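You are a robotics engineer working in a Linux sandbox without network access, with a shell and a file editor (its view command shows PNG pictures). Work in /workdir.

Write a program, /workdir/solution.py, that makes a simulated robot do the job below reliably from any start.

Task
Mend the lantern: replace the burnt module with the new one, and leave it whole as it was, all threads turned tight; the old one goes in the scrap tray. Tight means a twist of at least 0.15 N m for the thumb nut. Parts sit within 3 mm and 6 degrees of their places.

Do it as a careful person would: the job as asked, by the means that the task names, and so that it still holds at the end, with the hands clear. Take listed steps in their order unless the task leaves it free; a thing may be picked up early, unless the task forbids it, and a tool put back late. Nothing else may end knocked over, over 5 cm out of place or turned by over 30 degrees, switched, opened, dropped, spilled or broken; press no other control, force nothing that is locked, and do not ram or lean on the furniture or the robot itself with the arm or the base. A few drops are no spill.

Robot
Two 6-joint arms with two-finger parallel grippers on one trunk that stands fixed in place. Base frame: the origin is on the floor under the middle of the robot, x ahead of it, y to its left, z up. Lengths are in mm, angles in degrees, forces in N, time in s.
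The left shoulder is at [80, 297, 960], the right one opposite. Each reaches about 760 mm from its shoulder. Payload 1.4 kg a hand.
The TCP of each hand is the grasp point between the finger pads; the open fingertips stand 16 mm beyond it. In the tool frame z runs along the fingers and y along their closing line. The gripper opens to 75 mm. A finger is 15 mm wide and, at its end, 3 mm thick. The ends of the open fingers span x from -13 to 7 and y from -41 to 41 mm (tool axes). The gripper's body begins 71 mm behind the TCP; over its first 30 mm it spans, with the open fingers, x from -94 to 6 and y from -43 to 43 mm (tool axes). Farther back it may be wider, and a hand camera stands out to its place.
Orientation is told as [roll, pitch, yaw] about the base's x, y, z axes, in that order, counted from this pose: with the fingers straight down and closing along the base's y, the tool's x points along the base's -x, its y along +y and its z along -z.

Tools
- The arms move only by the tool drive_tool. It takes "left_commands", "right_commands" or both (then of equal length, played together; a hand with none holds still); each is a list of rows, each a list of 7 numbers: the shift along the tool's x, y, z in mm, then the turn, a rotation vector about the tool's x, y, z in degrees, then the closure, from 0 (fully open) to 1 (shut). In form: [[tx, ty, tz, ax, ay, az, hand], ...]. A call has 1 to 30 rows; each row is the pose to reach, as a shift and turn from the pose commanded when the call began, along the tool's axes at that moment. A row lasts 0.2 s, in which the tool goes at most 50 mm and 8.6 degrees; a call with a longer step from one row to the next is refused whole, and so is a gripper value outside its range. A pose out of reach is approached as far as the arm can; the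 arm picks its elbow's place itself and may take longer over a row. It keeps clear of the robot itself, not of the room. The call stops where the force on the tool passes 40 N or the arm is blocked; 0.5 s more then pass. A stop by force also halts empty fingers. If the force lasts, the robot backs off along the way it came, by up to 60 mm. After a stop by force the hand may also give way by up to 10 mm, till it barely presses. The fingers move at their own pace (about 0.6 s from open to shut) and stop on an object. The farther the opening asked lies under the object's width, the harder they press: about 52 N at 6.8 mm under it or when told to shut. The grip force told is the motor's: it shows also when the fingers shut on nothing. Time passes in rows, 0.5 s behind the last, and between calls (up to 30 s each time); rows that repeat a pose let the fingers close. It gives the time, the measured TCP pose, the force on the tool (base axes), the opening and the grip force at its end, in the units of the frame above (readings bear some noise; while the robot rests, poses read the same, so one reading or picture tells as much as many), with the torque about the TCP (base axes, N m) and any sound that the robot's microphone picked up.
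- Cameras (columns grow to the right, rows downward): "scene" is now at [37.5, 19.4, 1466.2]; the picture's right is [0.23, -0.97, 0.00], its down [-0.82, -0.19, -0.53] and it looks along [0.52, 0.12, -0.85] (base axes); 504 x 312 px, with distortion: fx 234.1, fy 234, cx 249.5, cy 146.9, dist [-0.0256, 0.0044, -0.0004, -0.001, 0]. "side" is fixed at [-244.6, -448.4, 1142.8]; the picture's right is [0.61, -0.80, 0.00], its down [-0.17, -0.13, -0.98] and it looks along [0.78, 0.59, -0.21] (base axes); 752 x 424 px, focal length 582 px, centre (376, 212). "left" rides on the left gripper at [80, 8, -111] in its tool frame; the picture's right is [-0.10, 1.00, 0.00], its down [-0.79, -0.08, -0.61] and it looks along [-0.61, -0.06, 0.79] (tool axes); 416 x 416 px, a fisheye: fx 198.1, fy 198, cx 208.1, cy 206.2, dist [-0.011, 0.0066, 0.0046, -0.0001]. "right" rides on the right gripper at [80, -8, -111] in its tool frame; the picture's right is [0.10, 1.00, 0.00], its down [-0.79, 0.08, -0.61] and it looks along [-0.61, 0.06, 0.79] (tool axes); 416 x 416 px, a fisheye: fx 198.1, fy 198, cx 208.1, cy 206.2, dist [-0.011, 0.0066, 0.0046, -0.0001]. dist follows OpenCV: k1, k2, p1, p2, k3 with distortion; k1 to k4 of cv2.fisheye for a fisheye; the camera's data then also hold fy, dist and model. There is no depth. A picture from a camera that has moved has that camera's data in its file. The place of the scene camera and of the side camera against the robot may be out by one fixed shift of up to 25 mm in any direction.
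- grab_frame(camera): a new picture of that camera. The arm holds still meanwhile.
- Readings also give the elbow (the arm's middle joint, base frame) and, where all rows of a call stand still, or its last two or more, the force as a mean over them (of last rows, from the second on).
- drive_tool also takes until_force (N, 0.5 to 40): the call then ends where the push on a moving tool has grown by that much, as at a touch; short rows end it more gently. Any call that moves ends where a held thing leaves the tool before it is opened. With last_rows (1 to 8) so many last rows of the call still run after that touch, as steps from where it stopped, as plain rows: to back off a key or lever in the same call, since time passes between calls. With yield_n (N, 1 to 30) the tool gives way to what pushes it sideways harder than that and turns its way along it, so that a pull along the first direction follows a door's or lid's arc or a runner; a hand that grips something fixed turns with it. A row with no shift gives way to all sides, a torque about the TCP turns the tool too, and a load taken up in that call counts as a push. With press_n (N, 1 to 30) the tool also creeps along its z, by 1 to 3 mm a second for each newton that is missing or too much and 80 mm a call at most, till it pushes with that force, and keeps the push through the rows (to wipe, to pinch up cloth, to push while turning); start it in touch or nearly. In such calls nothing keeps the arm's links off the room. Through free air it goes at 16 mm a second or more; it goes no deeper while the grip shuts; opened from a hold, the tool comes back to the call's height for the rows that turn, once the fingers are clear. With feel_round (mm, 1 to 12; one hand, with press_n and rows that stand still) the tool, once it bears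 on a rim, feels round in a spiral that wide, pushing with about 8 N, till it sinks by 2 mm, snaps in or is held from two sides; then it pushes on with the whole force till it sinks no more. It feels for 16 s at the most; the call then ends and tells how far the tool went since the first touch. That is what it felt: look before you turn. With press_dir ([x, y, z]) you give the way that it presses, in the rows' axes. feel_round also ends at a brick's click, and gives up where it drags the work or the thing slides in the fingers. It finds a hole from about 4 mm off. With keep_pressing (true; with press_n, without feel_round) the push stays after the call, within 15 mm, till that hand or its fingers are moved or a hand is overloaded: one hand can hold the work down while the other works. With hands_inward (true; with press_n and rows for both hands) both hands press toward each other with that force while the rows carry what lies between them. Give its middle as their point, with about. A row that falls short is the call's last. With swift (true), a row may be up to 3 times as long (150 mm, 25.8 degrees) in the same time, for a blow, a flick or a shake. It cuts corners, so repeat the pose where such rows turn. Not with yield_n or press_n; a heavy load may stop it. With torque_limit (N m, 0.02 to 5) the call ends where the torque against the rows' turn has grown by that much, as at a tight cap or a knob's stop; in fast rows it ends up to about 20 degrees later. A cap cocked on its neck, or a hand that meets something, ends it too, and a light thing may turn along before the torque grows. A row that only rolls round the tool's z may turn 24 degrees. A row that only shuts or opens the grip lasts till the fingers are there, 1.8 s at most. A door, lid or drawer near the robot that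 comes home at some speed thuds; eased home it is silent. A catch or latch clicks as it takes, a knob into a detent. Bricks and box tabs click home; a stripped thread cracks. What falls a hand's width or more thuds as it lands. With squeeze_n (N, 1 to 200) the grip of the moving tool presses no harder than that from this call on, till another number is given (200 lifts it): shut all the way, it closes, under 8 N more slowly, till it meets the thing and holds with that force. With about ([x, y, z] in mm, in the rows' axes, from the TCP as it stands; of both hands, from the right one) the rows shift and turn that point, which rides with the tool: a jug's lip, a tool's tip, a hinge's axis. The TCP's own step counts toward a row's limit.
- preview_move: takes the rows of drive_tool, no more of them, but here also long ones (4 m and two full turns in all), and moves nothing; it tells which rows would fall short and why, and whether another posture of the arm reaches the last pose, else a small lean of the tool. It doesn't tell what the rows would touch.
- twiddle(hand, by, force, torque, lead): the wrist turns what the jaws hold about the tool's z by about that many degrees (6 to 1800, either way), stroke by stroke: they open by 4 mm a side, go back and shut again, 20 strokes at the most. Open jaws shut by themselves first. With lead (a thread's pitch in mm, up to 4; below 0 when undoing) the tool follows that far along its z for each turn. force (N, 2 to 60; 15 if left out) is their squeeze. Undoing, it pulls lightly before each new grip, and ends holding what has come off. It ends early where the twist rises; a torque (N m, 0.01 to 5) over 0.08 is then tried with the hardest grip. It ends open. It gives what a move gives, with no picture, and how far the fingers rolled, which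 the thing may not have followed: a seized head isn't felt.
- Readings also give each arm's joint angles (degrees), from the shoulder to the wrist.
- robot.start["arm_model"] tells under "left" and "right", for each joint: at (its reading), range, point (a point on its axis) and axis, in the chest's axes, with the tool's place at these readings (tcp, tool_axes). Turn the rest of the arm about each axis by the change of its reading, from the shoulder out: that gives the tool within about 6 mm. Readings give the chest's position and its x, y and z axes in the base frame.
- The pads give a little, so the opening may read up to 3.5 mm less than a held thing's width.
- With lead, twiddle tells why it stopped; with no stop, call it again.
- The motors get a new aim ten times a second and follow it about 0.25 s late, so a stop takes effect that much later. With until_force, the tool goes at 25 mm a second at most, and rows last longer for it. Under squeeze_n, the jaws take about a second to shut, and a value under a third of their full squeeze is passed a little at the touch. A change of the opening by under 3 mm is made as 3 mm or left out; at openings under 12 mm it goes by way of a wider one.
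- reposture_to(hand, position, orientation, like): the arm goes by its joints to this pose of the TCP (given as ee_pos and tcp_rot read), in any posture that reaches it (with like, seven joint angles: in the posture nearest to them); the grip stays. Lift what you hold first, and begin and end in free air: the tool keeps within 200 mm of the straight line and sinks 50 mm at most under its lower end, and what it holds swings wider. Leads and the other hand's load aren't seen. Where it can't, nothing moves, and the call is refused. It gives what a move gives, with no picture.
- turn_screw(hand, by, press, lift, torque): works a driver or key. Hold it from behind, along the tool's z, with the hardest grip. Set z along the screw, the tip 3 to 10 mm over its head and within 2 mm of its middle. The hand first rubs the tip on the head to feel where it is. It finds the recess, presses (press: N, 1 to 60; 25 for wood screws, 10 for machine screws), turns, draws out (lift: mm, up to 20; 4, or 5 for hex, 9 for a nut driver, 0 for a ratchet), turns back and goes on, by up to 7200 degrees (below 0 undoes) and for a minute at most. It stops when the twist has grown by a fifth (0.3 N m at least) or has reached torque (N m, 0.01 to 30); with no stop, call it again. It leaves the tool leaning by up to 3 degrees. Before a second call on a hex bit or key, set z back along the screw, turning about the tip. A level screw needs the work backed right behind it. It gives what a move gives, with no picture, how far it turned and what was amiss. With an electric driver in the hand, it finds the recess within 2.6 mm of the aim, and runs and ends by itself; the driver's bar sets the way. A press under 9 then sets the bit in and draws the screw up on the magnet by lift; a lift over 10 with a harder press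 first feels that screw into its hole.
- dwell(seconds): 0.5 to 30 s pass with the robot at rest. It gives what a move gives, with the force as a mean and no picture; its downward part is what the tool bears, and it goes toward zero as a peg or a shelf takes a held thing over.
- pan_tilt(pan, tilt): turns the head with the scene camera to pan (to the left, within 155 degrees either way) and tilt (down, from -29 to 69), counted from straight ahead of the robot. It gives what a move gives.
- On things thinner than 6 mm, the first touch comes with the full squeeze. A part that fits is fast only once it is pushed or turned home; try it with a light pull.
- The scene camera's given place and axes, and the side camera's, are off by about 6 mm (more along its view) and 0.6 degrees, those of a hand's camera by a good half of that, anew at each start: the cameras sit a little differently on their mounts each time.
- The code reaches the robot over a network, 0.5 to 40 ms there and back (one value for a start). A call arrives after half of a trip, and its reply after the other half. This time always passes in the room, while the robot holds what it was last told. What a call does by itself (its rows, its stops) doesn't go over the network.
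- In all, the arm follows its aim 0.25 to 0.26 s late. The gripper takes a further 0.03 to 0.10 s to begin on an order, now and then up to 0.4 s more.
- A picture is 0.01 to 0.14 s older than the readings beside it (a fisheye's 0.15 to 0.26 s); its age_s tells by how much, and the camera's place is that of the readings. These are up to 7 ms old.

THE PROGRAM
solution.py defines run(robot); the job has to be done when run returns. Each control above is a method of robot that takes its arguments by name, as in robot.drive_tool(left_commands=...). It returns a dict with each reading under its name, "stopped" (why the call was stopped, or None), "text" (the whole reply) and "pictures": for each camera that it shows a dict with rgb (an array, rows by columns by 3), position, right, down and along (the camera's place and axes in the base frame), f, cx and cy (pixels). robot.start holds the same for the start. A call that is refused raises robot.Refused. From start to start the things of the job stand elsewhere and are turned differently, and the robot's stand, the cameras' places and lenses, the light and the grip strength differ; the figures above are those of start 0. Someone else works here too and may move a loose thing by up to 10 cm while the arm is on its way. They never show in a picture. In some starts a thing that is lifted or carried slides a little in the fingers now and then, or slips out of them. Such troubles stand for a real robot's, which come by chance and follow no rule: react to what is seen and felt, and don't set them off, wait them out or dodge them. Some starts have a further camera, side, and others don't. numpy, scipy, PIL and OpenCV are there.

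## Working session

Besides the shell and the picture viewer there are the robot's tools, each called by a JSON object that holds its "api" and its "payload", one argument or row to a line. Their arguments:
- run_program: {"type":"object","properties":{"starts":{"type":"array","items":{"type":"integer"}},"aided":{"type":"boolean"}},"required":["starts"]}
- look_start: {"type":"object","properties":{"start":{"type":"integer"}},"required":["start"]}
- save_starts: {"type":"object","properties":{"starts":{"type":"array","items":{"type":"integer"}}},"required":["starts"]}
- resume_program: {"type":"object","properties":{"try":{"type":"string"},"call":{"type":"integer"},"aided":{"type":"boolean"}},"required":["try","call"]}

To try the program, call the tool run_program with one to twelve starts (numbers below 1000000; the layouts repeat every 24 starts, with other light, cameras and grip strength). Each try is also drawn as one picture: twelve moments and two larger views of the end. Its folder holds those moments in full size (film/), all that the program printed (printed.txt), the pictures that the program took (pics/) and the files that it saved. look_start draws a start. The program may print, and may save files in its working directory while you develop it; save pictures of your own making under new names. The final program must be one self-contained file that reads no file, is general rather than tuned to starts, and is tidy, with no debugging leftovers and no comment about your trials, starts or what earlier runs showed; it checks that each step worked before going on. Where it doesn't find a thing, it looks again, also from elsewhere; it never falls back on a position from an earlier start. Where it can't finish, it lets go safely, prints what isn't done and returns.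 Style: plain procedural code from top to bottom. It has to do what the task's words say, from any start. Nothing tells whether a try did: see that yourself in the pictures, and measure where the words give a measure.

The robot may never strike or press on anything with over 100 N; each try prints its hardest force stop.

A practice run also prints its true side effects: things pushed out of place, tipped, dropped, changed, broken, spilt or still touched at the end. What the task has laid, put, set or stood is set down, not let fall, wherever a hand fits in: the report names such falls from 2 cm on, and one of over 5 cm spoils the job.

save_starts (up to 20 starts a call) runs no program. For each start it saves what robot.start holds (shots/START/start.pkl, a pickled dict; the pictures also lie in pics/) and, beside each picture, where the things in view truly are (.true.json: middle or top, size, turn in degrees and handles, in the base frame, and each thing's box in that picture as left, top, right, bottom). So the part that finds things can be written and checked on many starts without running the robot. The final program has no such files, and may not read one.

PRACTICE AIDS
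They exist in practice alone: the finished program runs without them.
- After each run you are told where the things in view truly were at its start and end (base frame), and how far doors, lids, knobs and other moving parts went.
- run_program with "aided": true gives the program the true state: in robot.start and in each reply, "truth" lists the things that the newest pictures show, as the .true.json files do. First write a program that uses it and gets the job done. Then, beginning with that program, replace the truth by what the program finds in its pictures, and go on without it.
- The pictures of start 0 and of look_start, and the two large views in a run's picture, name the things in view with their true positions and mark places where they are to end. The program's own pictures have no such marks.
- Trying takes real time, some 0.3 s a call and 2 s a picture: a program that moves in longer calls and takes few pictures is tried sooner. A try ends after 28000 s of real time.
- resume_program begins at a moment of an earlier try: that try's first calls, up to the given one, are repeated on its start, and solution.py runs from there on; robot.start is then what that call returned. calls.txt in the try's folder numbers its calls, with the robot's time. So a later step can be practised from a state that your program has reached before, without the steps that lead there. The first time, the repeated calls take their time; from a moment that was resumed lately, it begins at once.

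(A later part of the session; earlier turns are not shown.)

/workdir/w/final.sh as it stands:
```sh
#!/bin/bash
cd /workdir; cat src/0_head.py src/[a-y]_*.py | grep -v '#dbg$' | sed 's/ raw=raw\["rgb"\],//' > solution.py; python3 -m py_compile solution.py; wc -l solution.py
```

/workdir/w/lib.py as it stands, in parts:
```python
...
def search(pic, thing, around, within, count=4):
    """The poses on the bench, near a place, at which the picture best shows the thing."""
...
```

```bash
cd /workdir; cat > w/e42.py <<'EOF'
import sys,glob,re,numpy as np
np.set_printoptions(precision=1,suppress=True,linewidth=200)
num=lambda s:[float(x) for x in re.findall(r'-?\d+\.?\d*',s)]
for d in sorted(sum([glob.glob('runs/%s_start*'%r) for r in sys.argv[1:]],[])):
    try: L=open(d+'/log.txt').read().split('\n')
    except: continue
    step=0;rows={};base=None;held=None
    for i,l in enumerate(L):
        if l.startswith('STEP'): step=int(l.split()[1])
        m=re.search(r'n base (-?\d+),(-?\d+),\d+ (-?\d+)',l)
        if m and step==12: base=[float(x) for x in m.groups()]
        if 'HELD' in l: held=num(l.split(' at ')[1])[:3]
        if 'PART in L' in l and step in(13,14):
            p=num(l.split('yaw')[0]);f=[int(x) for x in re.findall(r' f(\d+);',L[i+1])]
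            rows.setdefault(step,[]).append((p,held,[x-740 for x in f]))
    for s,r in rows.items():
        print(d[5:],s,len(r),'held',np.array(r[2][1]),'z est/true',[(round(p[2],1),max(f) if f else None) for p,h,f in r[2:6]], 'xy',np.array(r[3][0][:2]))
EOF
python3 w/e42.py 046 047 048 057 068
```

```text
046_start38 13 5 held [-0.   0.1 19.9] z est/true [(135.0, 133), (125.2, 123), (123.6, 122)] xy [-47.1  -0.1]
046_start38 14 5 held [-1.1  0.2 17.7] z est/true [(131.8, 129), (125.0, 123), (124.0, 122)] xy [46.1 -0.2]
046_start39 13 8 held [-0.1 -0.  21.3] z est/true [(135.2, 136), (126.3, 127), (127.0, 128), (126.7, 128)] xy [-46.9   0.3]
046_start39 14 5 held [-1.5 -0.2 21. ] z est/true [(131.2, 132), (124.3, 125), (120.5, 122)] xy [47.8  0.5]
046_start41 13 5 held [-2.1 -0.1 21.2] z est/true [(132.5, 131), (123.1, 122), (122.9, 122)] xy [-47.    0.4]
046_start41 14 5 held [-2.2 -0.1 19.7] z est/true [(135.9, 135), (122.7, 122), (122.6, 122)] xy [46.5 -0.6]
046_start42 13 5 held [ 0.1 -0.1 20.6] z est/true [(133.6, 134), (123.7, 124), (121.7, 122)] xy [-46.2  -0.7]
046_start42 14 5 held [-0.6 -0.1 21.5] z est/true [(133.6, 132), (124.1, 123), (122.5, 122)] xy [46.9 -0.2]
046_start43 13 5 held [-0.2 -0.  21.3] z est/true [(133.8, 132), (123.9, 122), (123.8, 122)] xy [-47.2   0.3]
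046_start43 14 5 held [-0.9  0.1 20.9] z est/true [(134.2, 133), (124.8, 123), (123.1, 122)] xy [46.3 -0.7]
046_start44 13 5 held [-0.1 -0.1 20.5] z est/true [(132.7, 132), (123.5, 123), (122.4, 122)] xy [-46.   0.]
046_start44 14 5 held [-2.  -0.1 22. ] z est/true [(134.3, 135), (125.1, 126), (121.5, 122)] xy [46.8 -0.3]
046_start45 13 7 held [-1.7 -0.1 19.9] z est/true [(132.9, 134), (127.5, 128), (125.7, 126), (124.7, 125)] xy [-48.6   0.8]
046_start45 14 6 held [-0.6  0.1 21. ] z est/true [(133.3, 133), (128.4, 128), (125.2, 125), (121.9, 122)] xy [47.3 -1.6]
046_start46 13 6 held [-0.9 -0.  20.5] z est/true [(133.5, 133), (127.2, 127), (124.8, 124), (121.9, 122)] xy [-47.6  -0.1]
046_start46 14 5 held [-0.2 -0.1 20.3] z est/true [(134.8, 134), (122.9, 122), (122.9, 122)] xy [46.5  0.5]
046_start57 13 5 held [ 0.5  0.1 20.7] z est/true [(132.7, 132), (124.5, 123), (123.1, 122)] xy [-47.    0.5]
046_start57 14 5 held [-1.1  0.1 21.3] z est/true [(134.3, 133), (123.6, 122), (122.9, 122)] xy [46.4 -0.4]
046_start61 13 5 held [ 0.2  0.1 21.3] z est/true [(134.4, 135), (125.4, 126), (121.2, 122)] xy [-47.3  -0.3]
046_start61 14 5 held [ 0.3  0.2 21. ] z est/true [(133.2, 133), (124.8, 124), (122.2, 122)] xy [46.8 -0.7]
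047_start40 13 5 held [-0.8  0.  20.5] z est/true [(133.5, 132), (123.5, 122), (123.5, 122)] xy [-46.9   0.2]
047_start40 14 6 held [-0.3  0.  20.7] z est/true [(134.3, 133), (129.8, 128), (123.9, 122), (123.3, 122)] xy [48.3 -1.4]
047_start45 13 8 held [-1.5 -0.1 20.9] z est/true [(136.3, 136), (126.5, 127), (125.8, 126), (127.8, 128)] xy [-47.8  -0.1]
047_start45 14 6 held [-0.5 -0.1 21.5] z est/true [(133.2, 133), (128.4, 128), (123.1, 123), (121.8, 122)] xy [47.   1.9]
047_start47 13 6 held [-2.2 -0.2 21. ] z est/true [(133.8, 133), (127.3, 126), (125.3, 124), (122.8, 122)] xy [-47.5  -0.6]
047_start47 14 5 held [-0.8 -0.2 20. ] z est/true [(134.6, 134), (124.0, 124), (122.0, 122)] xy [46.7 -1.1]
047_start65 13 5 held [-1.5 -0.1 19.6] z est/true [(135.6, 133), (124.1, 122), (123.9, 122)] xy [-47.1  -0.3]
047_start65 14 11 held [ 0.1  0.  20.2] z est/true [(134.8, 133), (126.4, 122), (126.7, 122), (132.6, 128)] xy [46.9 -0.6]
047_start66 13 5 held [ 0.5  0.1 20.6] z est/true [(133.2, 131), (123.9, 122), (123.8, 122)] xy [-47.1  -0.6]
047_start66 14 5 held [-0.7  0.1 22. ] z est/true [(133.9, 133), (125.3, 124), (122.4, 122)] xy [46.7 -0.6]
047_start70 13 12 held [-2.4 -0.  20.8] z est/true [(134.1, 134), (125.7, 126), (126.5, 127), (125.8, 126)] xy [-46.6  -0.4]
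047_start70 14 5 held [-0.5  0.  20.8] z est/true [(133.8, 133), (123.7, 124), (121.4, 122)] xy [47.1 -1.1]
047_start71 13 6 held [-1.4  0.1 21.4] z est/true [(136.7, 138), (126.5, 128), (124.7, 126), (120.2, 122)] xy [-48.   -0.3]
047_start71 14 5 held [-1.6 -0.1 20.4] z est/true [(135.0, 136), (124.7, 125), (120.9, 122)] xy [47.1 -0.9]
047_start89 13 5 held [-2.1  0.1 20.3] z est/true [(131.7, 130), (123.0, 122), (123.1, 122)] xy [-46.6  -0.6]
047_start89 14 5 held [-1.   0.  20.1] z est/true [(133.9, 133), (123.4, 123), (122.3, 122)] xy [46.4 -0.9]
047_start90 13 5 held [-2. -0. 20.] z est/true [(134.4, 133), (124.3, 123), (123.2, 122)] xy [-46.7   0.3]
047_start90 14 5 held [-0.3  0.  20.9] z est/true [(134.3, 133), (123.9, 123), (122.4, 122)] xy [46.4 -0.9]
047_start94 13 6 held [-0.5  0.1 19.4] z est/true [(134.3, 134), (126.1, 125), (124.0, 123), (122.4, 122)] xy [-47.4   0.2]
047_start94 14 5 held [-0.2  0.  19.4] z est/true [(135.1, 134), (124.5, 123), (122.9, 122)] xy [46.  -0.1]
048_start100 13 5 held [-0.6 -0.2 21.4] z est/true [(135.0, 137), (125.4, 127), (120.9, 123)] xy [-46.8   0.2]
048_start100 14 5 held [-0.7 -0.1 21.4] z est/true [(133.8, 136), (125.2, 127), (119.5, 122)] xy [47.2 -0.7]
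048_start101 13 5 held [-1.   0.  20.5] z est/true [(133.7, 134), (123.8, 125), (120.8, 122)] xy [-46.1  -0.7]
048_start101 14 5 held [-1.4  0.  21.4] z est/true [(130.8, 131), (124.3, 125), (121.2, 122)] xy [46.8 -0.9]
048_start102 13 5 held [-0.4 -0.  22.4] z est/true [(134.3, 133), (123.2, 122), (122.8, 122)] xy [-46.   -0.1]
048_start102 14 5 held [-0.7  0.  20.3] z est/true [(132.5, 132), (124.9, 124), (122.9, 122)] xy [46.6 -0.3]
048_start103 13 5 held [ 0.1  0.1 20.5] z est/true [(133.2, 132), (124.0, 123), (123.0, 122)] xy [-46.9   0. ]
048_start103 14 5 held [ 0.1  0.1 20.9] z est/true [(133.6, 133), (124.8, 124), (122.2, 122)] xy [46.6 -0.5]
048_start104 13 5 held [-0.1 -0.  21.4] z est/true [(134.8, 136), (125.3, 126), (121.0, 122)] xy [-46.6  -0.7]
048_start104 14 5 held [-2.  -0.  20.2] z est/true [(134.7, 136), (124.2, 125), (121.0, 122)] xy [47.4  0.2]
048_start106 13 7 held [-1.4 -0.1 21.6] z est/true [(133.9, 136), (125.5, 127), (126.2, 128), (125.0, 127)] xy [-46.9  -0.8]
048_start106 14 5 held [ 0.1 -0.2 21.8] z est/true [(132.4, 135), (125.1, 127), (119.6, 122)] xy [48.   0.3]
048_start65 13 5 held [ 0.8 -0.  20.8] z est/true [(133.9, 132), (123.4, 122), (123.4, 122)] xy [-46.7   0. ]
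048_start65 14 5 held [-2.6 -0.  20.2] z est/true [(134.8, 134), (124.0, 123), (122.7, 122)] xy [46.  -0.8]
048_start95 13 5 held [-0.1 -0.2 20.1] z est/true [(136.6, 136), (123.8, 123), (122.0, 122)] xy [-46.8   0.2]
048_start95 14 5 held [-3.3 -0.1 18.3] z est/true [(132.6, 131), (123.1, 122), (122.9, 122)] xy [45.9  0.9]
048_start96 13 5 held [-0.6  0.1 19.4] z est/true [(134.4, 133), (123.6, 123), (122.6, 122)] xy [-46.6   1.1]
048_start96 14 5 held [-2.3 -0.1 19.8] z est/true [(134.9, 136), (123.8, 125), (121.4, 122)] xy [47.3 -0.3]
048_start97 13 6 held [-0.6 -0.2 20.6] z est/true [(133.5, 133), (128.1, 128), (124.2, 124), (122.1, 122)] xy [-47.9   0.8]
048_start97 14 6 held [-1. -0. 21.] z est/true [(133.4, 133), (126.0, 126), (125.1, 125), (121.9, 122)] xy [46.9 -0.6]
048_start98 13 5 held [ 0.4 -0.1 23. ] z est/true [(134.4, 134), (124.0, 123), (122.7, 122)] xy [-46.6  -0.5]
048_start98 14 5 held [ 0.3 -0.1 19.9] z est/true [(133.1, 132), (124.6, 124), (122.2, 122)] xy [46.9 -0. ]
048_start99 13 5 held [-0.9 -0.  21.6] z est/true [(133.2, 133), (125.5, 126), (121.2, 122)] xy [-46.1   0.1]
048_start99 14 5 held [-0.3  0.  23.2] z est/true [(133.7, 133), (125.5, 125), (122.0, 122)] xy [47.4 -0.8]
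068_start100 13 12 held [-1.6 -0.1 22.4] z est/true [(133.6, 136), (126.0, 128), (126.2, 128), (126.4, 128)] xy [-47.   -0.1]
068_start100 14 5 held [-1.4 -0.2 21.1] z est/true [(134.6, 137), (123.6, 126), (119.0, 122)] xy [47.6 -0.3]
068_start106 13 39 held [-0.6 -0.1 22.7] z est/true [(135.4, 137), (125.5, 127), (126.4, 128), (126.7, 128)] xy [-46.3  -0.1]
068_start106 14 5 held [-1.2 -0.1 20.5] z est/true [(133.4, 135), (125.0, 127), (120.0, 122)] xy [46.8  0. ]
068_start245 13 5 held [-1.6 -0.  19.7] z est/true [(135.2, 136), (124.3, 125), (121.5, 122)] xy [-46.   -0.4]
068_start245 14 6 held [-2.  -0.1 21.1] z est/true [(133.6, 134), (125.6, 126), (124.8, 126), (120.7, 122)] xy [48.1 -0.6]
068_start284 13 5 held [-1.8 -0.1 20.9] z est/true [(134.2, 134), (124.5, 125), (121.5, 122)] xy [-46.    0.4]
068_start284 14 5 held [-2.2 -0.2 21.2] z est/true [(135.3, 137), (124.1, 126), (120.7, 122)] xy [47.5 -0.6]
068_start47 13 5 held [-1.7 -0.  22.2] z est/true [(134.5, 134), (124.8, 124), (123.0, 122)] xy [-46.8   0.3]
068_start47 14 5 held [-0.1 -0.2 21.5] z est/true [(134.6, 134), (122.8, 122), (122.8, 122)] xy [46.5 -1.2]
068_start61 13 5 held [-2.2  0.1 19.9] z est/true [(135.8, 136), (125.2, 125), (121.5, 122)] xy [-47.5  -0.3]
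068_start61 14 5 held [ 0.1  0.2 18.1] z est/true [(133.5, 133), (124.5, 124), (121.6, 122)] xy [46.4 -0.9]
```

```bash
cd /workdir; w/final.sh; python3 w/lint.py; cp solution.py w/final_v5.py; rm -rf w/src_v5; cp -r src w/src_v5; diff w/final_v4.py solution.py; sync
```

```text
1754 solution.py
unused ['run'] dups []
undefined ['np', 'Rotation', 'cv2', 'chain', 'misses', 'fit_from', 'trouble']
attrs []
long []
dbg []
685a686
>     No picture tells the first joint's offset from a swing of the thing round the shoulder, so that goes to the thing.
702c703,705
<     arm.offset, arm.spread, arm.travel, arm.watched = arm.offset + fit.x[:6], fit.spread, np.zeros(6), thing
---
>     arm.offset = arm.offset + np.r_[0, fit.x[1:6]]
>     arm.spread, arm.travel, arm.watched = fit.spread, np.zeros(6), thing
>     swung = pose(arm.points[0]) @ upright(0, 0, 0, -fit.x[0] * arm.axes[0, 2]) @ pose(-arm.points[0])
704c707
<     thing.pose, thing.seen_by = start @ upright(fit.x[6], fit.x[7], 0, turned), arm
---
>     thing.pose, thing.seen_by = swung @ start @ upright(fit.x[6], fit.x[7], 0, turned), arm
824c827
<     need = np.zeros(len(path))
---
>     need, berth = np.zeros(len(path)), 32 if arm.load is job.lantern else 22
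826c829
<         under = (BENCH + thing.size[2] + 10 - points[..., 2]) * (beside(thing, points) < 22)
---
>         under = (BENCH + thing.size[2] + 10 - points[..., 2]) * (beside(thing, points) < berth)
```

{"api": "run_program", "payload": {
  "starts": [264,265,266,267,268,269,270,271,272,273,274,275]
}}

```text
start 264: the program ran to its end; ended at 945 s after 594 calls; force stops 0; side effects: none; picture: runs/069_start264/film.png
truly, at the start (base frame, mm): lantern base middle [429.0, 232.0, 804.0], turned -31.0 degrees; new module middle [556.0, 151.0, 760.0], turned 125.0 degrees; cone reflector middle [429.0, 232.0, 811.0], turned -31.0 degrees; lantern globe middle [429.0, 232.0, 818.0], turned -31.0 degrees; lantern hood middle [429.0, 232.0, 860.0], turned -31.0 degrees; thumb nut middle [389.0, 256.0, 863.0], turned -31.0 degrees; thumb nut middle [469.0, 207.0, 863.0], turned -31.0 degrees; burnt module middle [429.0, 232.0, 812.0], turned -31.0 degrees; scrap tray top [544.0, 12.0, 744.0], turned -176.0 degrees; scrap tray middle [544.0, 12.0, 753.0], turned -176.0 degrees
truly, at the end (base frame, mm): lantern base middle [429.0, 227.0, 804.0], turned -30.0 degrees; new module middle [429.0, 227.0, 812.0], turned 150.0 degrees; cone reflector middle [429.0, 227.0, 811.0], turned -31.0 degrees; lantern globe middle [429.0, 227.0, 818.0], turned -32.0 degrees; lantern hood middle [428.0, 227.0, 860.0], turned -30.0 degrees; thumb nut middle [388.0, 251.0, 863.0], turned -38.0 degrees; thumb nut middle [470.0, 204.0, 863.0], turned 3.0 degrees; burnt module middle [531.0, 19.0, 764.0], turned -31.0 degrees; scrap tray top [544.0, 12.0, 744.0], turned -176.0 degrees; round lens middle [435.0, 620.0, 745.0], turned -90.0 degrees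; wide reflector middle [525.0, 610.0, 751.0], turned -90.0 degrees
The lantern is mended.

start 265: the program ran to its end; ended at 1038 s after 674 calls; force stops 0; side effects: none; picture: runs/069_start265/film.png
truly, at the start (base frame, mm): lantern base middle [451.0, 111.0, 804.0], turned -46.0 degrees; new module middle [409.0, -118.0, 760.0], turned -117.0 degrees; cone reflector middle [451.0, 111.0, 811.0], turned -46.0 degrees; lantern globe middle [451.0, 111.0, 818.0], turned -46.0 degrees; lantern hood middle [451.0, 111.0, 860.0], turned -46.0 degrees; thumb nut middle [418.0, 145.0, 863.0], turned -46.0 degrees; thumb nut middle [483.0, 77.0, 863.0], turned -46.0 degrees; burnt module middle [451.0, 111.0, 812.0], turned -46.0 degrees; scrap tray top [515.0, -170.0, 744.0], turned -90.0 degrees; scrap tray middle [515.0, -170.0, 753.0], turned -90.0 degrees
truly, at the end (base frame, mm): lantern base middle [451.0, 108.0, 804.0], turned -48.0 degrees; new module middle [451.0, 108.0, 812.0], turned -49.0 degrees; cone reflector middle [451.0, 109.0, 811.0], turned -48.0 degrees; lantern globe middle [450.0, 107.0, 818.0], turned -44.0 degrees; lantern hood middle [450.0, 107.0, 860.0], turned -48.0 degrees; thumb nut middle [420.0, 143.0, 863.0], turned -57.0 degrees; thumb nut middle [482.0, 73.0, 863.0], turned -20.0 degrees; burnt module middle [513.0, -171.0, 764.0], turned -105.0 degrees; scrap tray top [515.0, -170.0, 744.0], turned -90.0 degrees; round lens middle [335.0, 520.0, 745.0], turned -90.0 degrees; wide reflector middle [425.0, 510.0, 751.0], turned -90.0 degrees; torch head middle [495.0, 590.0, 761.0], turned -90.0 degrees; torch bezel middle [515.0, 490.0, 750.0], turned -90.0 degrees
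The lantern is mended.

start 266: the program ran to its end; ended at 998 s after 627 calls; force stops 0; side effects: none; picture: runs/069_start266/film.png
truly, at the start (base frame, mm): lantern base middle [503.0, 239.0, 804.0], turned -75.0 degrees; new module middle [399.0, 11.0, 760.0], turned 108.0 degrees; cone reflector middle [503.0, 239.0, 811.0], turned -75.0 degrees; lantern globe middle [503.0, 239.0, 818.0], turned -75.0 degrees; lantern hood middle [503.0, 239.0, 860.0], turned -75.0 degrees; thumb nut middle [490.0, 284.0, 863.0], turned -75.0 degrees; thumb nut middle [515.0, 193.0, 863.0], turned -75.0 degrees; burnt module middle [503.0, 239.0, 812.0], turned -75.0 degrees; scrap tray top [543.0, 27.0, 744.0], turned 15.0 degrees; scrap tray middle [543.0, 27.0, 753.0], turned 15.0 degrees
truly, at the end (base frame, mm): lantern base middle [506.0, 236.0, 804.0], turned -72.0 degrees; new module middle [506.0, 236.0, 812.0], turned 109.0 degrees; cone reflector middle [506.0, 235.0, 811.0], turned -73.0 degrees; lantern globe middle [505.0, 236.0, 818.0], turned -73.0 degrees; lantern hood middle [505.0, 236.0, 860.0], turned -72.0 degrees; thumb nut middle [491.0, 281.0, 863.0], turned -61.0 degrees; thumb nut middle [521.0, 192.0, 863.0], turned -50.0 degrees; burnt module middle [544.0, 28.0, 764.0], turned -32.0 degrees; scrap tray top [543.0, 27.0, 744.0], turned 15.0 degrees; round lens middle [385.0, 620.0, 745.0], turned -90.0 degrees; wide reflector middle [475.0, 610.0, 751.0], turned -90.0 degrees; torch bezel middle [565.0, 590.0, 750.0], turned -90.0 degrees; torch head middle [545.0, 690.0, 761.0], turned -90.0 degrees
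The lantern is mended.

start 267: the program ran to its end; ended at 960 s after 608 calls; force stops 0; side effects: none; picture: runs/069_start267/film.png
truly, at the start (base frame, mm): lantern base middle [524.0, 231.0, 804.0], turned -73.0 degrees; new module middle [490.0, 413.0, 760.0], turned 74.0 degrees; cone reflector middle [524.0, 231.0, 811.0], turned -73.0 degrees; lantern globe middle [524.0, 231.0, 818.0], turned -73.0 degrees; lantern hood middle [524.0, 231.0, 860.0], turned -73.0 degrees; thumb nut middle [511.0, 276.0, 863.0], turned -73.0 degrees; thumb nut middle [538.0, 186.0, 863.0], turned -73.0 degrees; burnt module middle [524.0, 231.0, 812.0], turned -73.0 degrees; scrap tray top [294.0, 192.0, 744.0], turned -39.0 degrees; scrap tray middle [294.0, 192.0, 753.0], turned -39.0 degrees; round lens middle [285.0, 670.0, 745.0], turned -90.0 degrees
truly, at the end (base frame, mm): lantern base middle [519.0, 230.0, 804.0], turned -73.0 degrees; new module middle [519.0, 229.0, 812.0], turned 108.0 degrees; cone reflector middle [519.0, 229.0, 811.0], turned -72.0 degrees; lantern globe middle [519.0, 229.0, 818.0], turned -72.0 degrees; lantern hood middle [519.0, 229.0, 860.0], turned -73.0 degrees; thumb nut middle [505.0, 275.0, 863.0], turned -107.0 degrees; thumb nut middle [533.0, 185.0, 863.0], turned -42.0 degrees; burnt module middle [292.0, 192.0, 764.0], turned 155.0 degrees; scrap tray top [294.0, 192.0, 744.0], turned -39.0 degrees; round lens middle [285.0, 670.0, 745.0], turned -90.0 degrees; wide reflector middle [375.0, 660.0, 751.0], turned -90.0 degrees; torch bezel middle [465.0, 640.0, 750.0], turned -90.0 degrees; scrap tray middle [294.0, 192.0, 753.0], turned -39.0 degrees; torch head middle [445.0, 740.0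, 761.0], turned -90.0 degrees
The lantern is mended.

start 268: the program ran to its end; ended at 1018 s after 638 calls; force stops 0; side effects: none; picture: runs/069_start268/film.png
truly, at the start (base frame, mm): lantern base middle [391.0, 114.0, 804.0], turned -54.0 degrees; new module middle [506.0, 78.0, 760.0], turned 95.0 degrees; cone reflector middle [391.0, 114.0, 811.0], turned -54.0 degrees; lantern globe middle [391.0, 114.0, 818.0], turned -54.0 degrees; lantern hood middle [391.0, 114.0, 860.0], turned -54.0 degrees; thumb nut middle [364.0, 153.0, 863.0], turned -54.0 degrees; thumb nut middle [419.0, 76.0, 863.0], turned -54.0 degrees; burnt module middle [391.0, 114.0, 812.0], turned -54.0 degrees; scrap tray top [353.0, -60.0, 744.0], turned -178.0 degrees; scrap tray middle [353.0, -60.0, 753.0], turned -178.0 degrees
truly, at the end (base frame, mm): lantern base middle [388.0, 111.0, 804.0], turned -52.0 degrees; new module middle [388.0, 111.0, 812.0], turned 128.0 degrees; cone reflector middle [388.0, 111.0, 811.0], turned -51.0 degrees; lantern globe middle [388.0, 111.0, 818.0], turned -49.0 degrees; lantern hood middle [388.0, 111.0, 860.0], turned -52.0 degrees; thumb nut middle [359.0, 148.0, 863.0], turned -58.0 degrees; thumb nut middle [417.0, 74.0, 863.0], turned -73.0 degrees; burnt module middle [352.0, -58.0, 764.0], turned -52.0 degrees; scrap tray top [353.0, -60.0, 744.0], turned -178.0 degrees; round lens middle [285.0, 570.0, 745.0], turned -90.0 degrees; wide reflector middle [375.0, 560.0, 751.0], turned -90.0 degrees; torch bezel middle [465.0, 540.0, 750.0], turned -90.0 degrees; torch head middle [445.0, 640.0, 761.0], turned -90.0 degrees
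The lantern is mended.

start 269: the program ran to its end; ended at 1005 s after 628 calls; force stops 0; side effects: none; picture: runs/069_start269/film.png
truly, at the start (base frame, mm): lantern base middle [487.0, 50.0, 804.0], turned -62.0 degrees; new module middle [582.0, 242.0, 760.0], turned 156.0 degrees; cone reflector middle [487.0, 50.0, 811.0], turned -62.0 degrees; lantern globe middle [487.0, 50.0, 818.0], turned -62.0 degrees; lantern hood middle [487.0, 50.0, 860.0], turned -62.0 degrees; thumb nut middle [465.0, 91.0, 863.0], turned -62.0 degrees; thumb nut middle [509.0, 8.0, 863.0], turned -62.0 degrees; burnt module middle [487.0, 50.0, 812.0], turned -62.0 degrees; scrap tray top [615.0, -170.0, 744.0], turned -90.0 degrees
truly, at the end (base frame, mm): lantern base middle [486.0, 50.0, 804.0], turned -64.0 degrees; new module middle [486.0, 50.0, 812.0], turned 116.0 degrees; cone reflector middle [485.0, 50.0, 811.0], turned -62.0 degrees; lantern globe middle [486.0, 50.0, 818.0], turned -60.0 degrees; lantern hood middle [486.0, 51.0, 860.0], turned -64.0 degrees; thumb nut middle [466.0, 92.0, 863.0], turned -67.0 degrees; thumb nut middle [507.0, 8.0, 863.0], turned -79.0 degrees; burnt module middle [616.0, -172.0, 764.0], turned -84.0 degrees; scrap tray top [615.0, -170.0, 744.0], turned -90.0 degrees; round lens middle [435.0, 520.0, 745.0], turned -90.0 degrees; wide reflector middle [525.0, 510.0, 751.0], turned -90.0 degrees
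The lantern is mended.

start 270: the program ran to its end; ended at 1040 s after 656 calls; force stops 0; side effects: none; picture: runs/069_start270/film.png
truly, at the start (base frame, mm): lantern base middle [503.0, 55.0, 804.0], turned -160.0 degrees; new module middle [486.0, 257.0, 760.0], turned -35.0 degrees; cone reflector middle [503.0, 55.0, 811.0], turned -160.0 degrees; lantern globe middle [503.0, 55.0, 818.0], turned -160.0 degrees; lantern hood middle [503.0, 55.0, 860.0], turned -160.0 degrees; thumb nut middle [547.0, 71.0, 863.0], turned -160.0 degrees; thumb nut middle [459.0, 39.0, 863.0], turned -160.0 degrees; burnt module middle [503.0, 55.0, 812.0], turned -160.0 degrees; scrap tray top [515.0, -170.0, 744.0], turned -90.0 degrees; scrap tray middle [515.0, -170.0, 753.0], turned -90.0 degrees
truly, at the end (base frame, mm): lantern base middle [504.0, 56.0, 804.0], turned -159.0 degrees; new module middle [504.0, 55.0, 812.0], turned 21.0 degrees; cone reflector middle [503.0, 56.0, 811.0], turned -158.0 degrees; lantern globe middle [504.0, 56.0, 818.0], turned -154.0 degrees; lantern hood middle [503.0, 56.0, 860.0], turned -159.0 degrees; thumb nut middle [548.0, 73.0, 863.0], turned 160.0 degrees; thumb nut middle [460.0, 38.0, 863.0], turned -114.0 degrees; burnt module middle [501.0, -174.0, 764.0], turned 94.0 degrees; scrap tray top [515.0, -170.0, 744.0], turned -90.0 degrees; round lens middle [335.0, 520.0, 745.0], turned -90.0 degrees; wide reflector middle [425.0, 510.0, 751.0], turned -90.0 degrees; torch head middle [495.0, 590.0, 761.0], turned -90.0 degrees; torch bezel middle [515.0, 490.0, 750.0], turned -90.0 degrees
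The lantern is mended.

start 271: the program ran to its end; ended at 973 s after 623 calls; force stops 0; side effects: none; picture: runs/069_start271/film.png
truly, at the start (base frame, mm): lantern base middle [395.0, 180.0, 804.0], turned -110.0 degrees; new module middle [658.0, 298.0, 760.0], turned -52.0 degrees; cone reflector middle [395.0, 180.0, 811.0], turned -110.0 degrees; lantern globe middle [395.0, 180.0, 818.0], turned -110.0 degrees; lantern hood middle [395.0, 180.0, 860.0], turned -110.0 degrees; thumb nut middle [411.0, 225.0, 863.0], turned -110.0 degrees; thumb nut middle [379.0, 136.0, 863.0], turned -110.0 degrees; burnt module middle [395.0, 180.0, 812.0], turned -110.0 degrees; scrap tray top [605.0, 39.0, 744.0], turned 101.0 degrees; round lens middle [435.0, 620.0, 745.0], turned -90.0 degrees; scrap tray middle [605.0, 39.0, 753.0], turned 101.0 degrees; wide reflector middle [525.0, 610.0, 751.0], turned -90.0 degrees
truly, at the end (base frame, mm): lantern base middle [398.0, 183.0, 804.0], turned -109.0 degrees; new module middle [398.0, 183.0, 812.0], turned -109.0 degrees; cone reflector middle [398.0, 183.0, 811.0], turned -109.0 degrees; lantern globe middle [397.0, 183.0, 818.0], turned -108.0 degrees; lantern hood middle [397.0, 183.0, 860.0], turned -109.0 degrees; thumb nut middle [413.0, 227.0, 863.0], turned -101.0 degrees; thumb nut middle [382.0, 139.0, 863.0], turned -72.0 degrees; burnt module middle [606.0, 41.0, 764.0], turned -25.0 degrees; scrap tray top [605.0, 39.0, 744.0], turned 101.0 degrees; round lens middle [435.0, 620.0, 745.0], turned -90.0 degrees; wide reflector middle [525.0, 610.0, 751.0], turned -90.0 degrees
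The lantern is mended.

start 272: the program ran to its end; ended at 984 s after 633 calls; force stops 0; side effects: none; picture: runs/069_start272/film.png
truly, at the start (base frame, mm): lantern base middle [316.0, -106.0, 804.0], turned -114.0 degrees; new module middle [526.0, 229.0, 760.0], turned 111.0 degrees; cone reflector middle [316.0, -106.0, 811.0], turned -114.0 degrees; lantern globe middle [316.0, -106.0, 818.0], turned -114.0 degrees; lantern hood middle [316.0, -106.0, 860.0], turned -114.0 degrees; thumb nut middle [335.0, -63.0, 863.0], turned -114.0 degrees; thumb nut middle [297.0, -149.0, 863.0], turned -114.0 degrees; burnt module middle [316.0, -106.0, 812.0], turned -114.0 degrees; scrap tray top [536.0, 43.0, 744.0], turned -73.0 degrees; scrap tray middle [536.0, 43.0, 753.0], turned -73.0 degrees
truly, at the end (base frame, mm): lantern base middle [314.0, -110.0, 804.0], turned -114.0 degrees; new module middle [314.0, -109.0, 812.0], turned 66.0 degrees; cone reflector middle [313.0, -109.0, 811.0], turned -114.0 degrees; lantern globe middle [313.0, -110.0, 818.0], turned -114.0 degrees; lantern hood middle [313.0, -110.0, 860.0], turned -114.0 degrees; thumb nut middle [333.0, -67.0, 863.0], turned -115.0 degrees; thumb nut middle [294.0, -153.0, 863.0], turned -99.0 degrees; burnt module middle [536.0, 43.0, 764.0], turned -29.0 degrees; scrap tray top [536.0, 43.0, 744.0], turned -73.0 degrees; round lens middle [335.0, 520.0, 745.0], turned -90.0 degrees; wide reflector middle [425.0, 510.0, 751.0], turned -90.0 degrees; torch head middle [495.0, 590.0, 761.0], turned -90.0 degrees; torch bezel middle [515.0, 490.0, 750.0], turned -90.0 degrees
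The lantern is mended.

start 273: the program ran to its end; ended at 1041 s after 647 calls; force stops 0; side effects: none; picture: runs/069_start273/film.png
truly, at the start (base frame, mm): lantern base middle [432.0, 107.0, 804.0], turned -61.0 degrees; new module middle [457.0, -25.0, 760.0], turned 123.0 degrees; cone reflector middle [432.0, 107.0, 811.0], turned -61.0 degrees; lantern globe middle [432.0, 107.0, 818.0], turned -61.0 degrees; lantern hood middle [432.0, 107.0, 860.0], turned -61.0 degrees; thumb nut middle [409.0, 148.0, 863.0], turned -61.0 degrees; thumb nut middle [455.0, 66.0, 863.0], turned -61.0 degrees; burnt module middle [432.0, 107.0, 812.0], turned -61.0 degrees; scrap tray top [565.0, -70.0, 744.0], turned -90.0 degrees; scrap tray middle [565.0, -70.0, 753.0], turned -90.0 degrees
truly, at the end (base frame, mm): lantern base middle [432.0, 104.0, 804.0], turned -62.0 degrees; new module middle [432.0, 104.0, 812.0], turned 118.0 degrees; cone reflector middle [432.0, 104.0, 811.0], turned -62.0 degrees; lantern globe middle [432.0, 104.0, 818.0], turned -60.0 degrees; lantern hood middle [432.0, 104.0, 860.0], turned -62.0 degrees; thumb nut middle [410.0, 146.0, 863.0], turned -64.0 degrees; thumb nut middle [455.0, 63.0, 863.0], turned -34.0 degrees; burnt module middle [568.0, -69.0, 764.0], turned -94.0 degrees; scrap tray top [565.0, -70.0, 744.0], turned -90.0 degrees; round lens middle [385.0, 620.0, 745.0], turned -90.0 degrees; wide reflector middle [475.0, 610.0, 751.0], turned -90.0 degrees
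The lantern is mended.

start 274: the program ran to its end; ended at 977 s after 612 calls; force stops 0; side effects: none; picture: runs/069_start274/film.png
truly, at the start (base frame, mm): lantern base middle [456.0, -72.0, 804.0], turned -85.0 degrees; new module middle [565.0, 202.0, 760.0], turned 45.0 degrees; cone reflector middle [456.0, -72.0, 811.0], turned -85.0 degrees; lantern globe middle [456.0, -72.0, 818.0], turned -85.0 degrees; lantern hood middle [456.0, -72.0, 860.0], turned -85.0 degrees; thumb nut middle [451.0, -25.0, 863.0], turned -85.0 degrees; thumb nut middle [460.0, -119.0, 863.0], turned -85.0 degrees; burnt module middle [456.0, -72.0, 812.0], turned -85.0 degrees; scrap tray top [615.0, -70.0, 744.0], turned -90.0 degrees; scrap tray middle [615.0, -70.0, 753.0], turned -90.0 degrees
truly, at the end (base frame, mm): lantern base middle [454.0, -68.0, 804.0], turned -86.0 degrees; new module middle [455.0, -67.0, 812.0], turned 94.0 degrees; cone reflector middle [455.0, -68.0, 811.0], turned -85.0 degrees; lantern globe middle [454.0, -67.0, 818.0], turned -75.0 degrees; lantern hood middle [454.0, -67.0, 860.0], turned -85.0 degrees; thumb nut middle [451.0, -21.0, 863.0], turned -107.0 degrees; thumb nut middle [458.0, -115.0, 863.0], turned -56.0 degrees; burnt module middle [615.0, -71.0, 764.0], turned -76.0 degrees; scrap tray top [615.0, -70.0, 744.0], turned -90.0 degrees; round lens middle [435.0, 620.0, 745.0], turned -90.0 degrees; wide reflector middle [525.0, 610.0, 751.0], turned -90.0 degrees
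The lantern is mended.

start 275: the program ran to its end; ended at 996 s after 614 calls; force stops 0; side effects: none; picture: runs/069_start275/film.png
truly, at the start (base frame, mm): lantern base middle [496.0, 205.0, 804.0], turned -41.0 degrees; new module middle [415.0, -26.0, 760.0], turned -170.0 degrees; cone reflector middle [496.0, 205.0, 811.0], turned -41.0 degrees; lantern globe middle [496.0, 205.0, 818.0], turned -41.0 degrees; lantern hood middle [496.0, 205.0, 860.0], turned -41.0 degrees; thumb nut middle [461.0, 236.0, 863.0], turned -41.0 degrees; thumb nut middle [532.0, 174.0, 863.0], turned -41.0 degrees; burnt module middle [496.0, 205.0, 812.0], turned -41.0 degrees; scrap tray top [515.0, -170.0, 744.0], turned -90.0 degrees; scrap tray middle [515.0, -170.0, 753.0], turned -90.0 degrees; round lens middle [335.0, 520.0, 745.0], turned -90.0 degrees; wide reflector middle [425.0, 510.0, 751.0], turned -90.0 degrees; torch bezel middle [515.0, 490.0, 750.0], turned -90.0 degrees
truly, at the end (base frame, mm): lantern base middle [496.0, 201.0, 804.0], turned -42.0 degrees; new module middle [496.0, 201.0, 812.0], turned -42.0 degrees; cone reflector middle [496.0, 200.0, 811.0], turned -41.0 degrees; lantern globe middle [496.0, 201.0, 818.0], turned -41.0 degrees; lantern hood middle [496.0, 201.0, 860.0], turned -42.0 degrees; thumb nut middle [461.0, 232.0, 863.0], turned -48.0 degrees; thumb nut middle [532.0, 170.0, 863.0], turned -11.0 degrees; burnt module middle [514.0, -171.0, 764.0], turned -143.0 degrees; scrap tray top [515.0, -170.0, 744.0], turned -90.0 degrees; round lens middle [335.0, 520.0, 745.0], turned -90.0 degrees; wide reflector middle [425.0, 510.0, 751.0], turned -90.0 degrees; torch head middle [495.0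, 590.0, 761.0], turned -90.0 degrees; torch bezel middle [515.0, 490.0, 750.0], turned -90.0 degrees
The lantern is mended.
```

View /workdir/runs/069_start274/film.png

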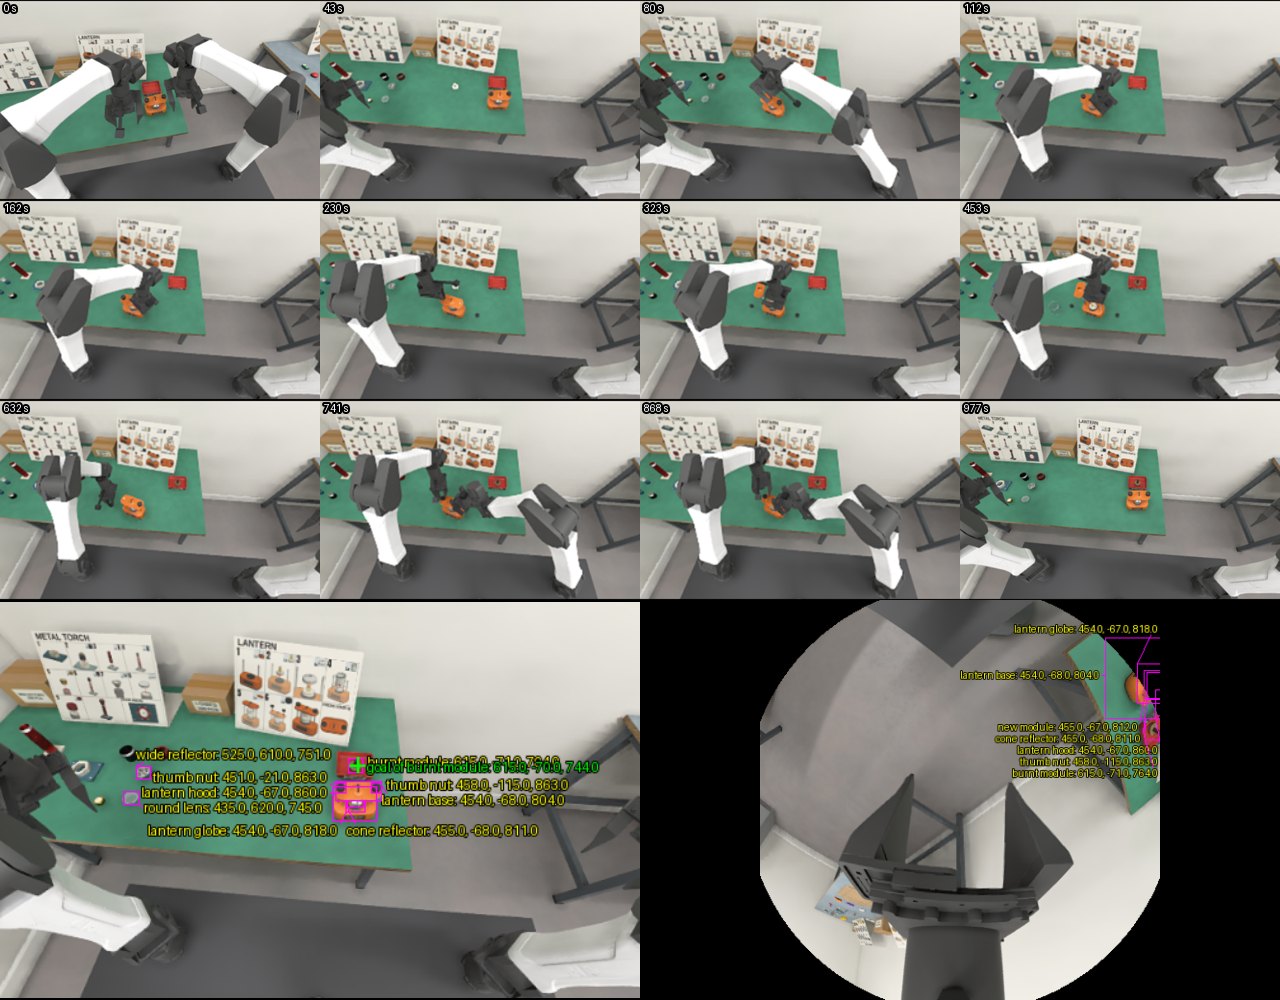

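```bash
cd /workdir; cmp solution.py w/final_v5.py && echo v5
```

```text
v5
```

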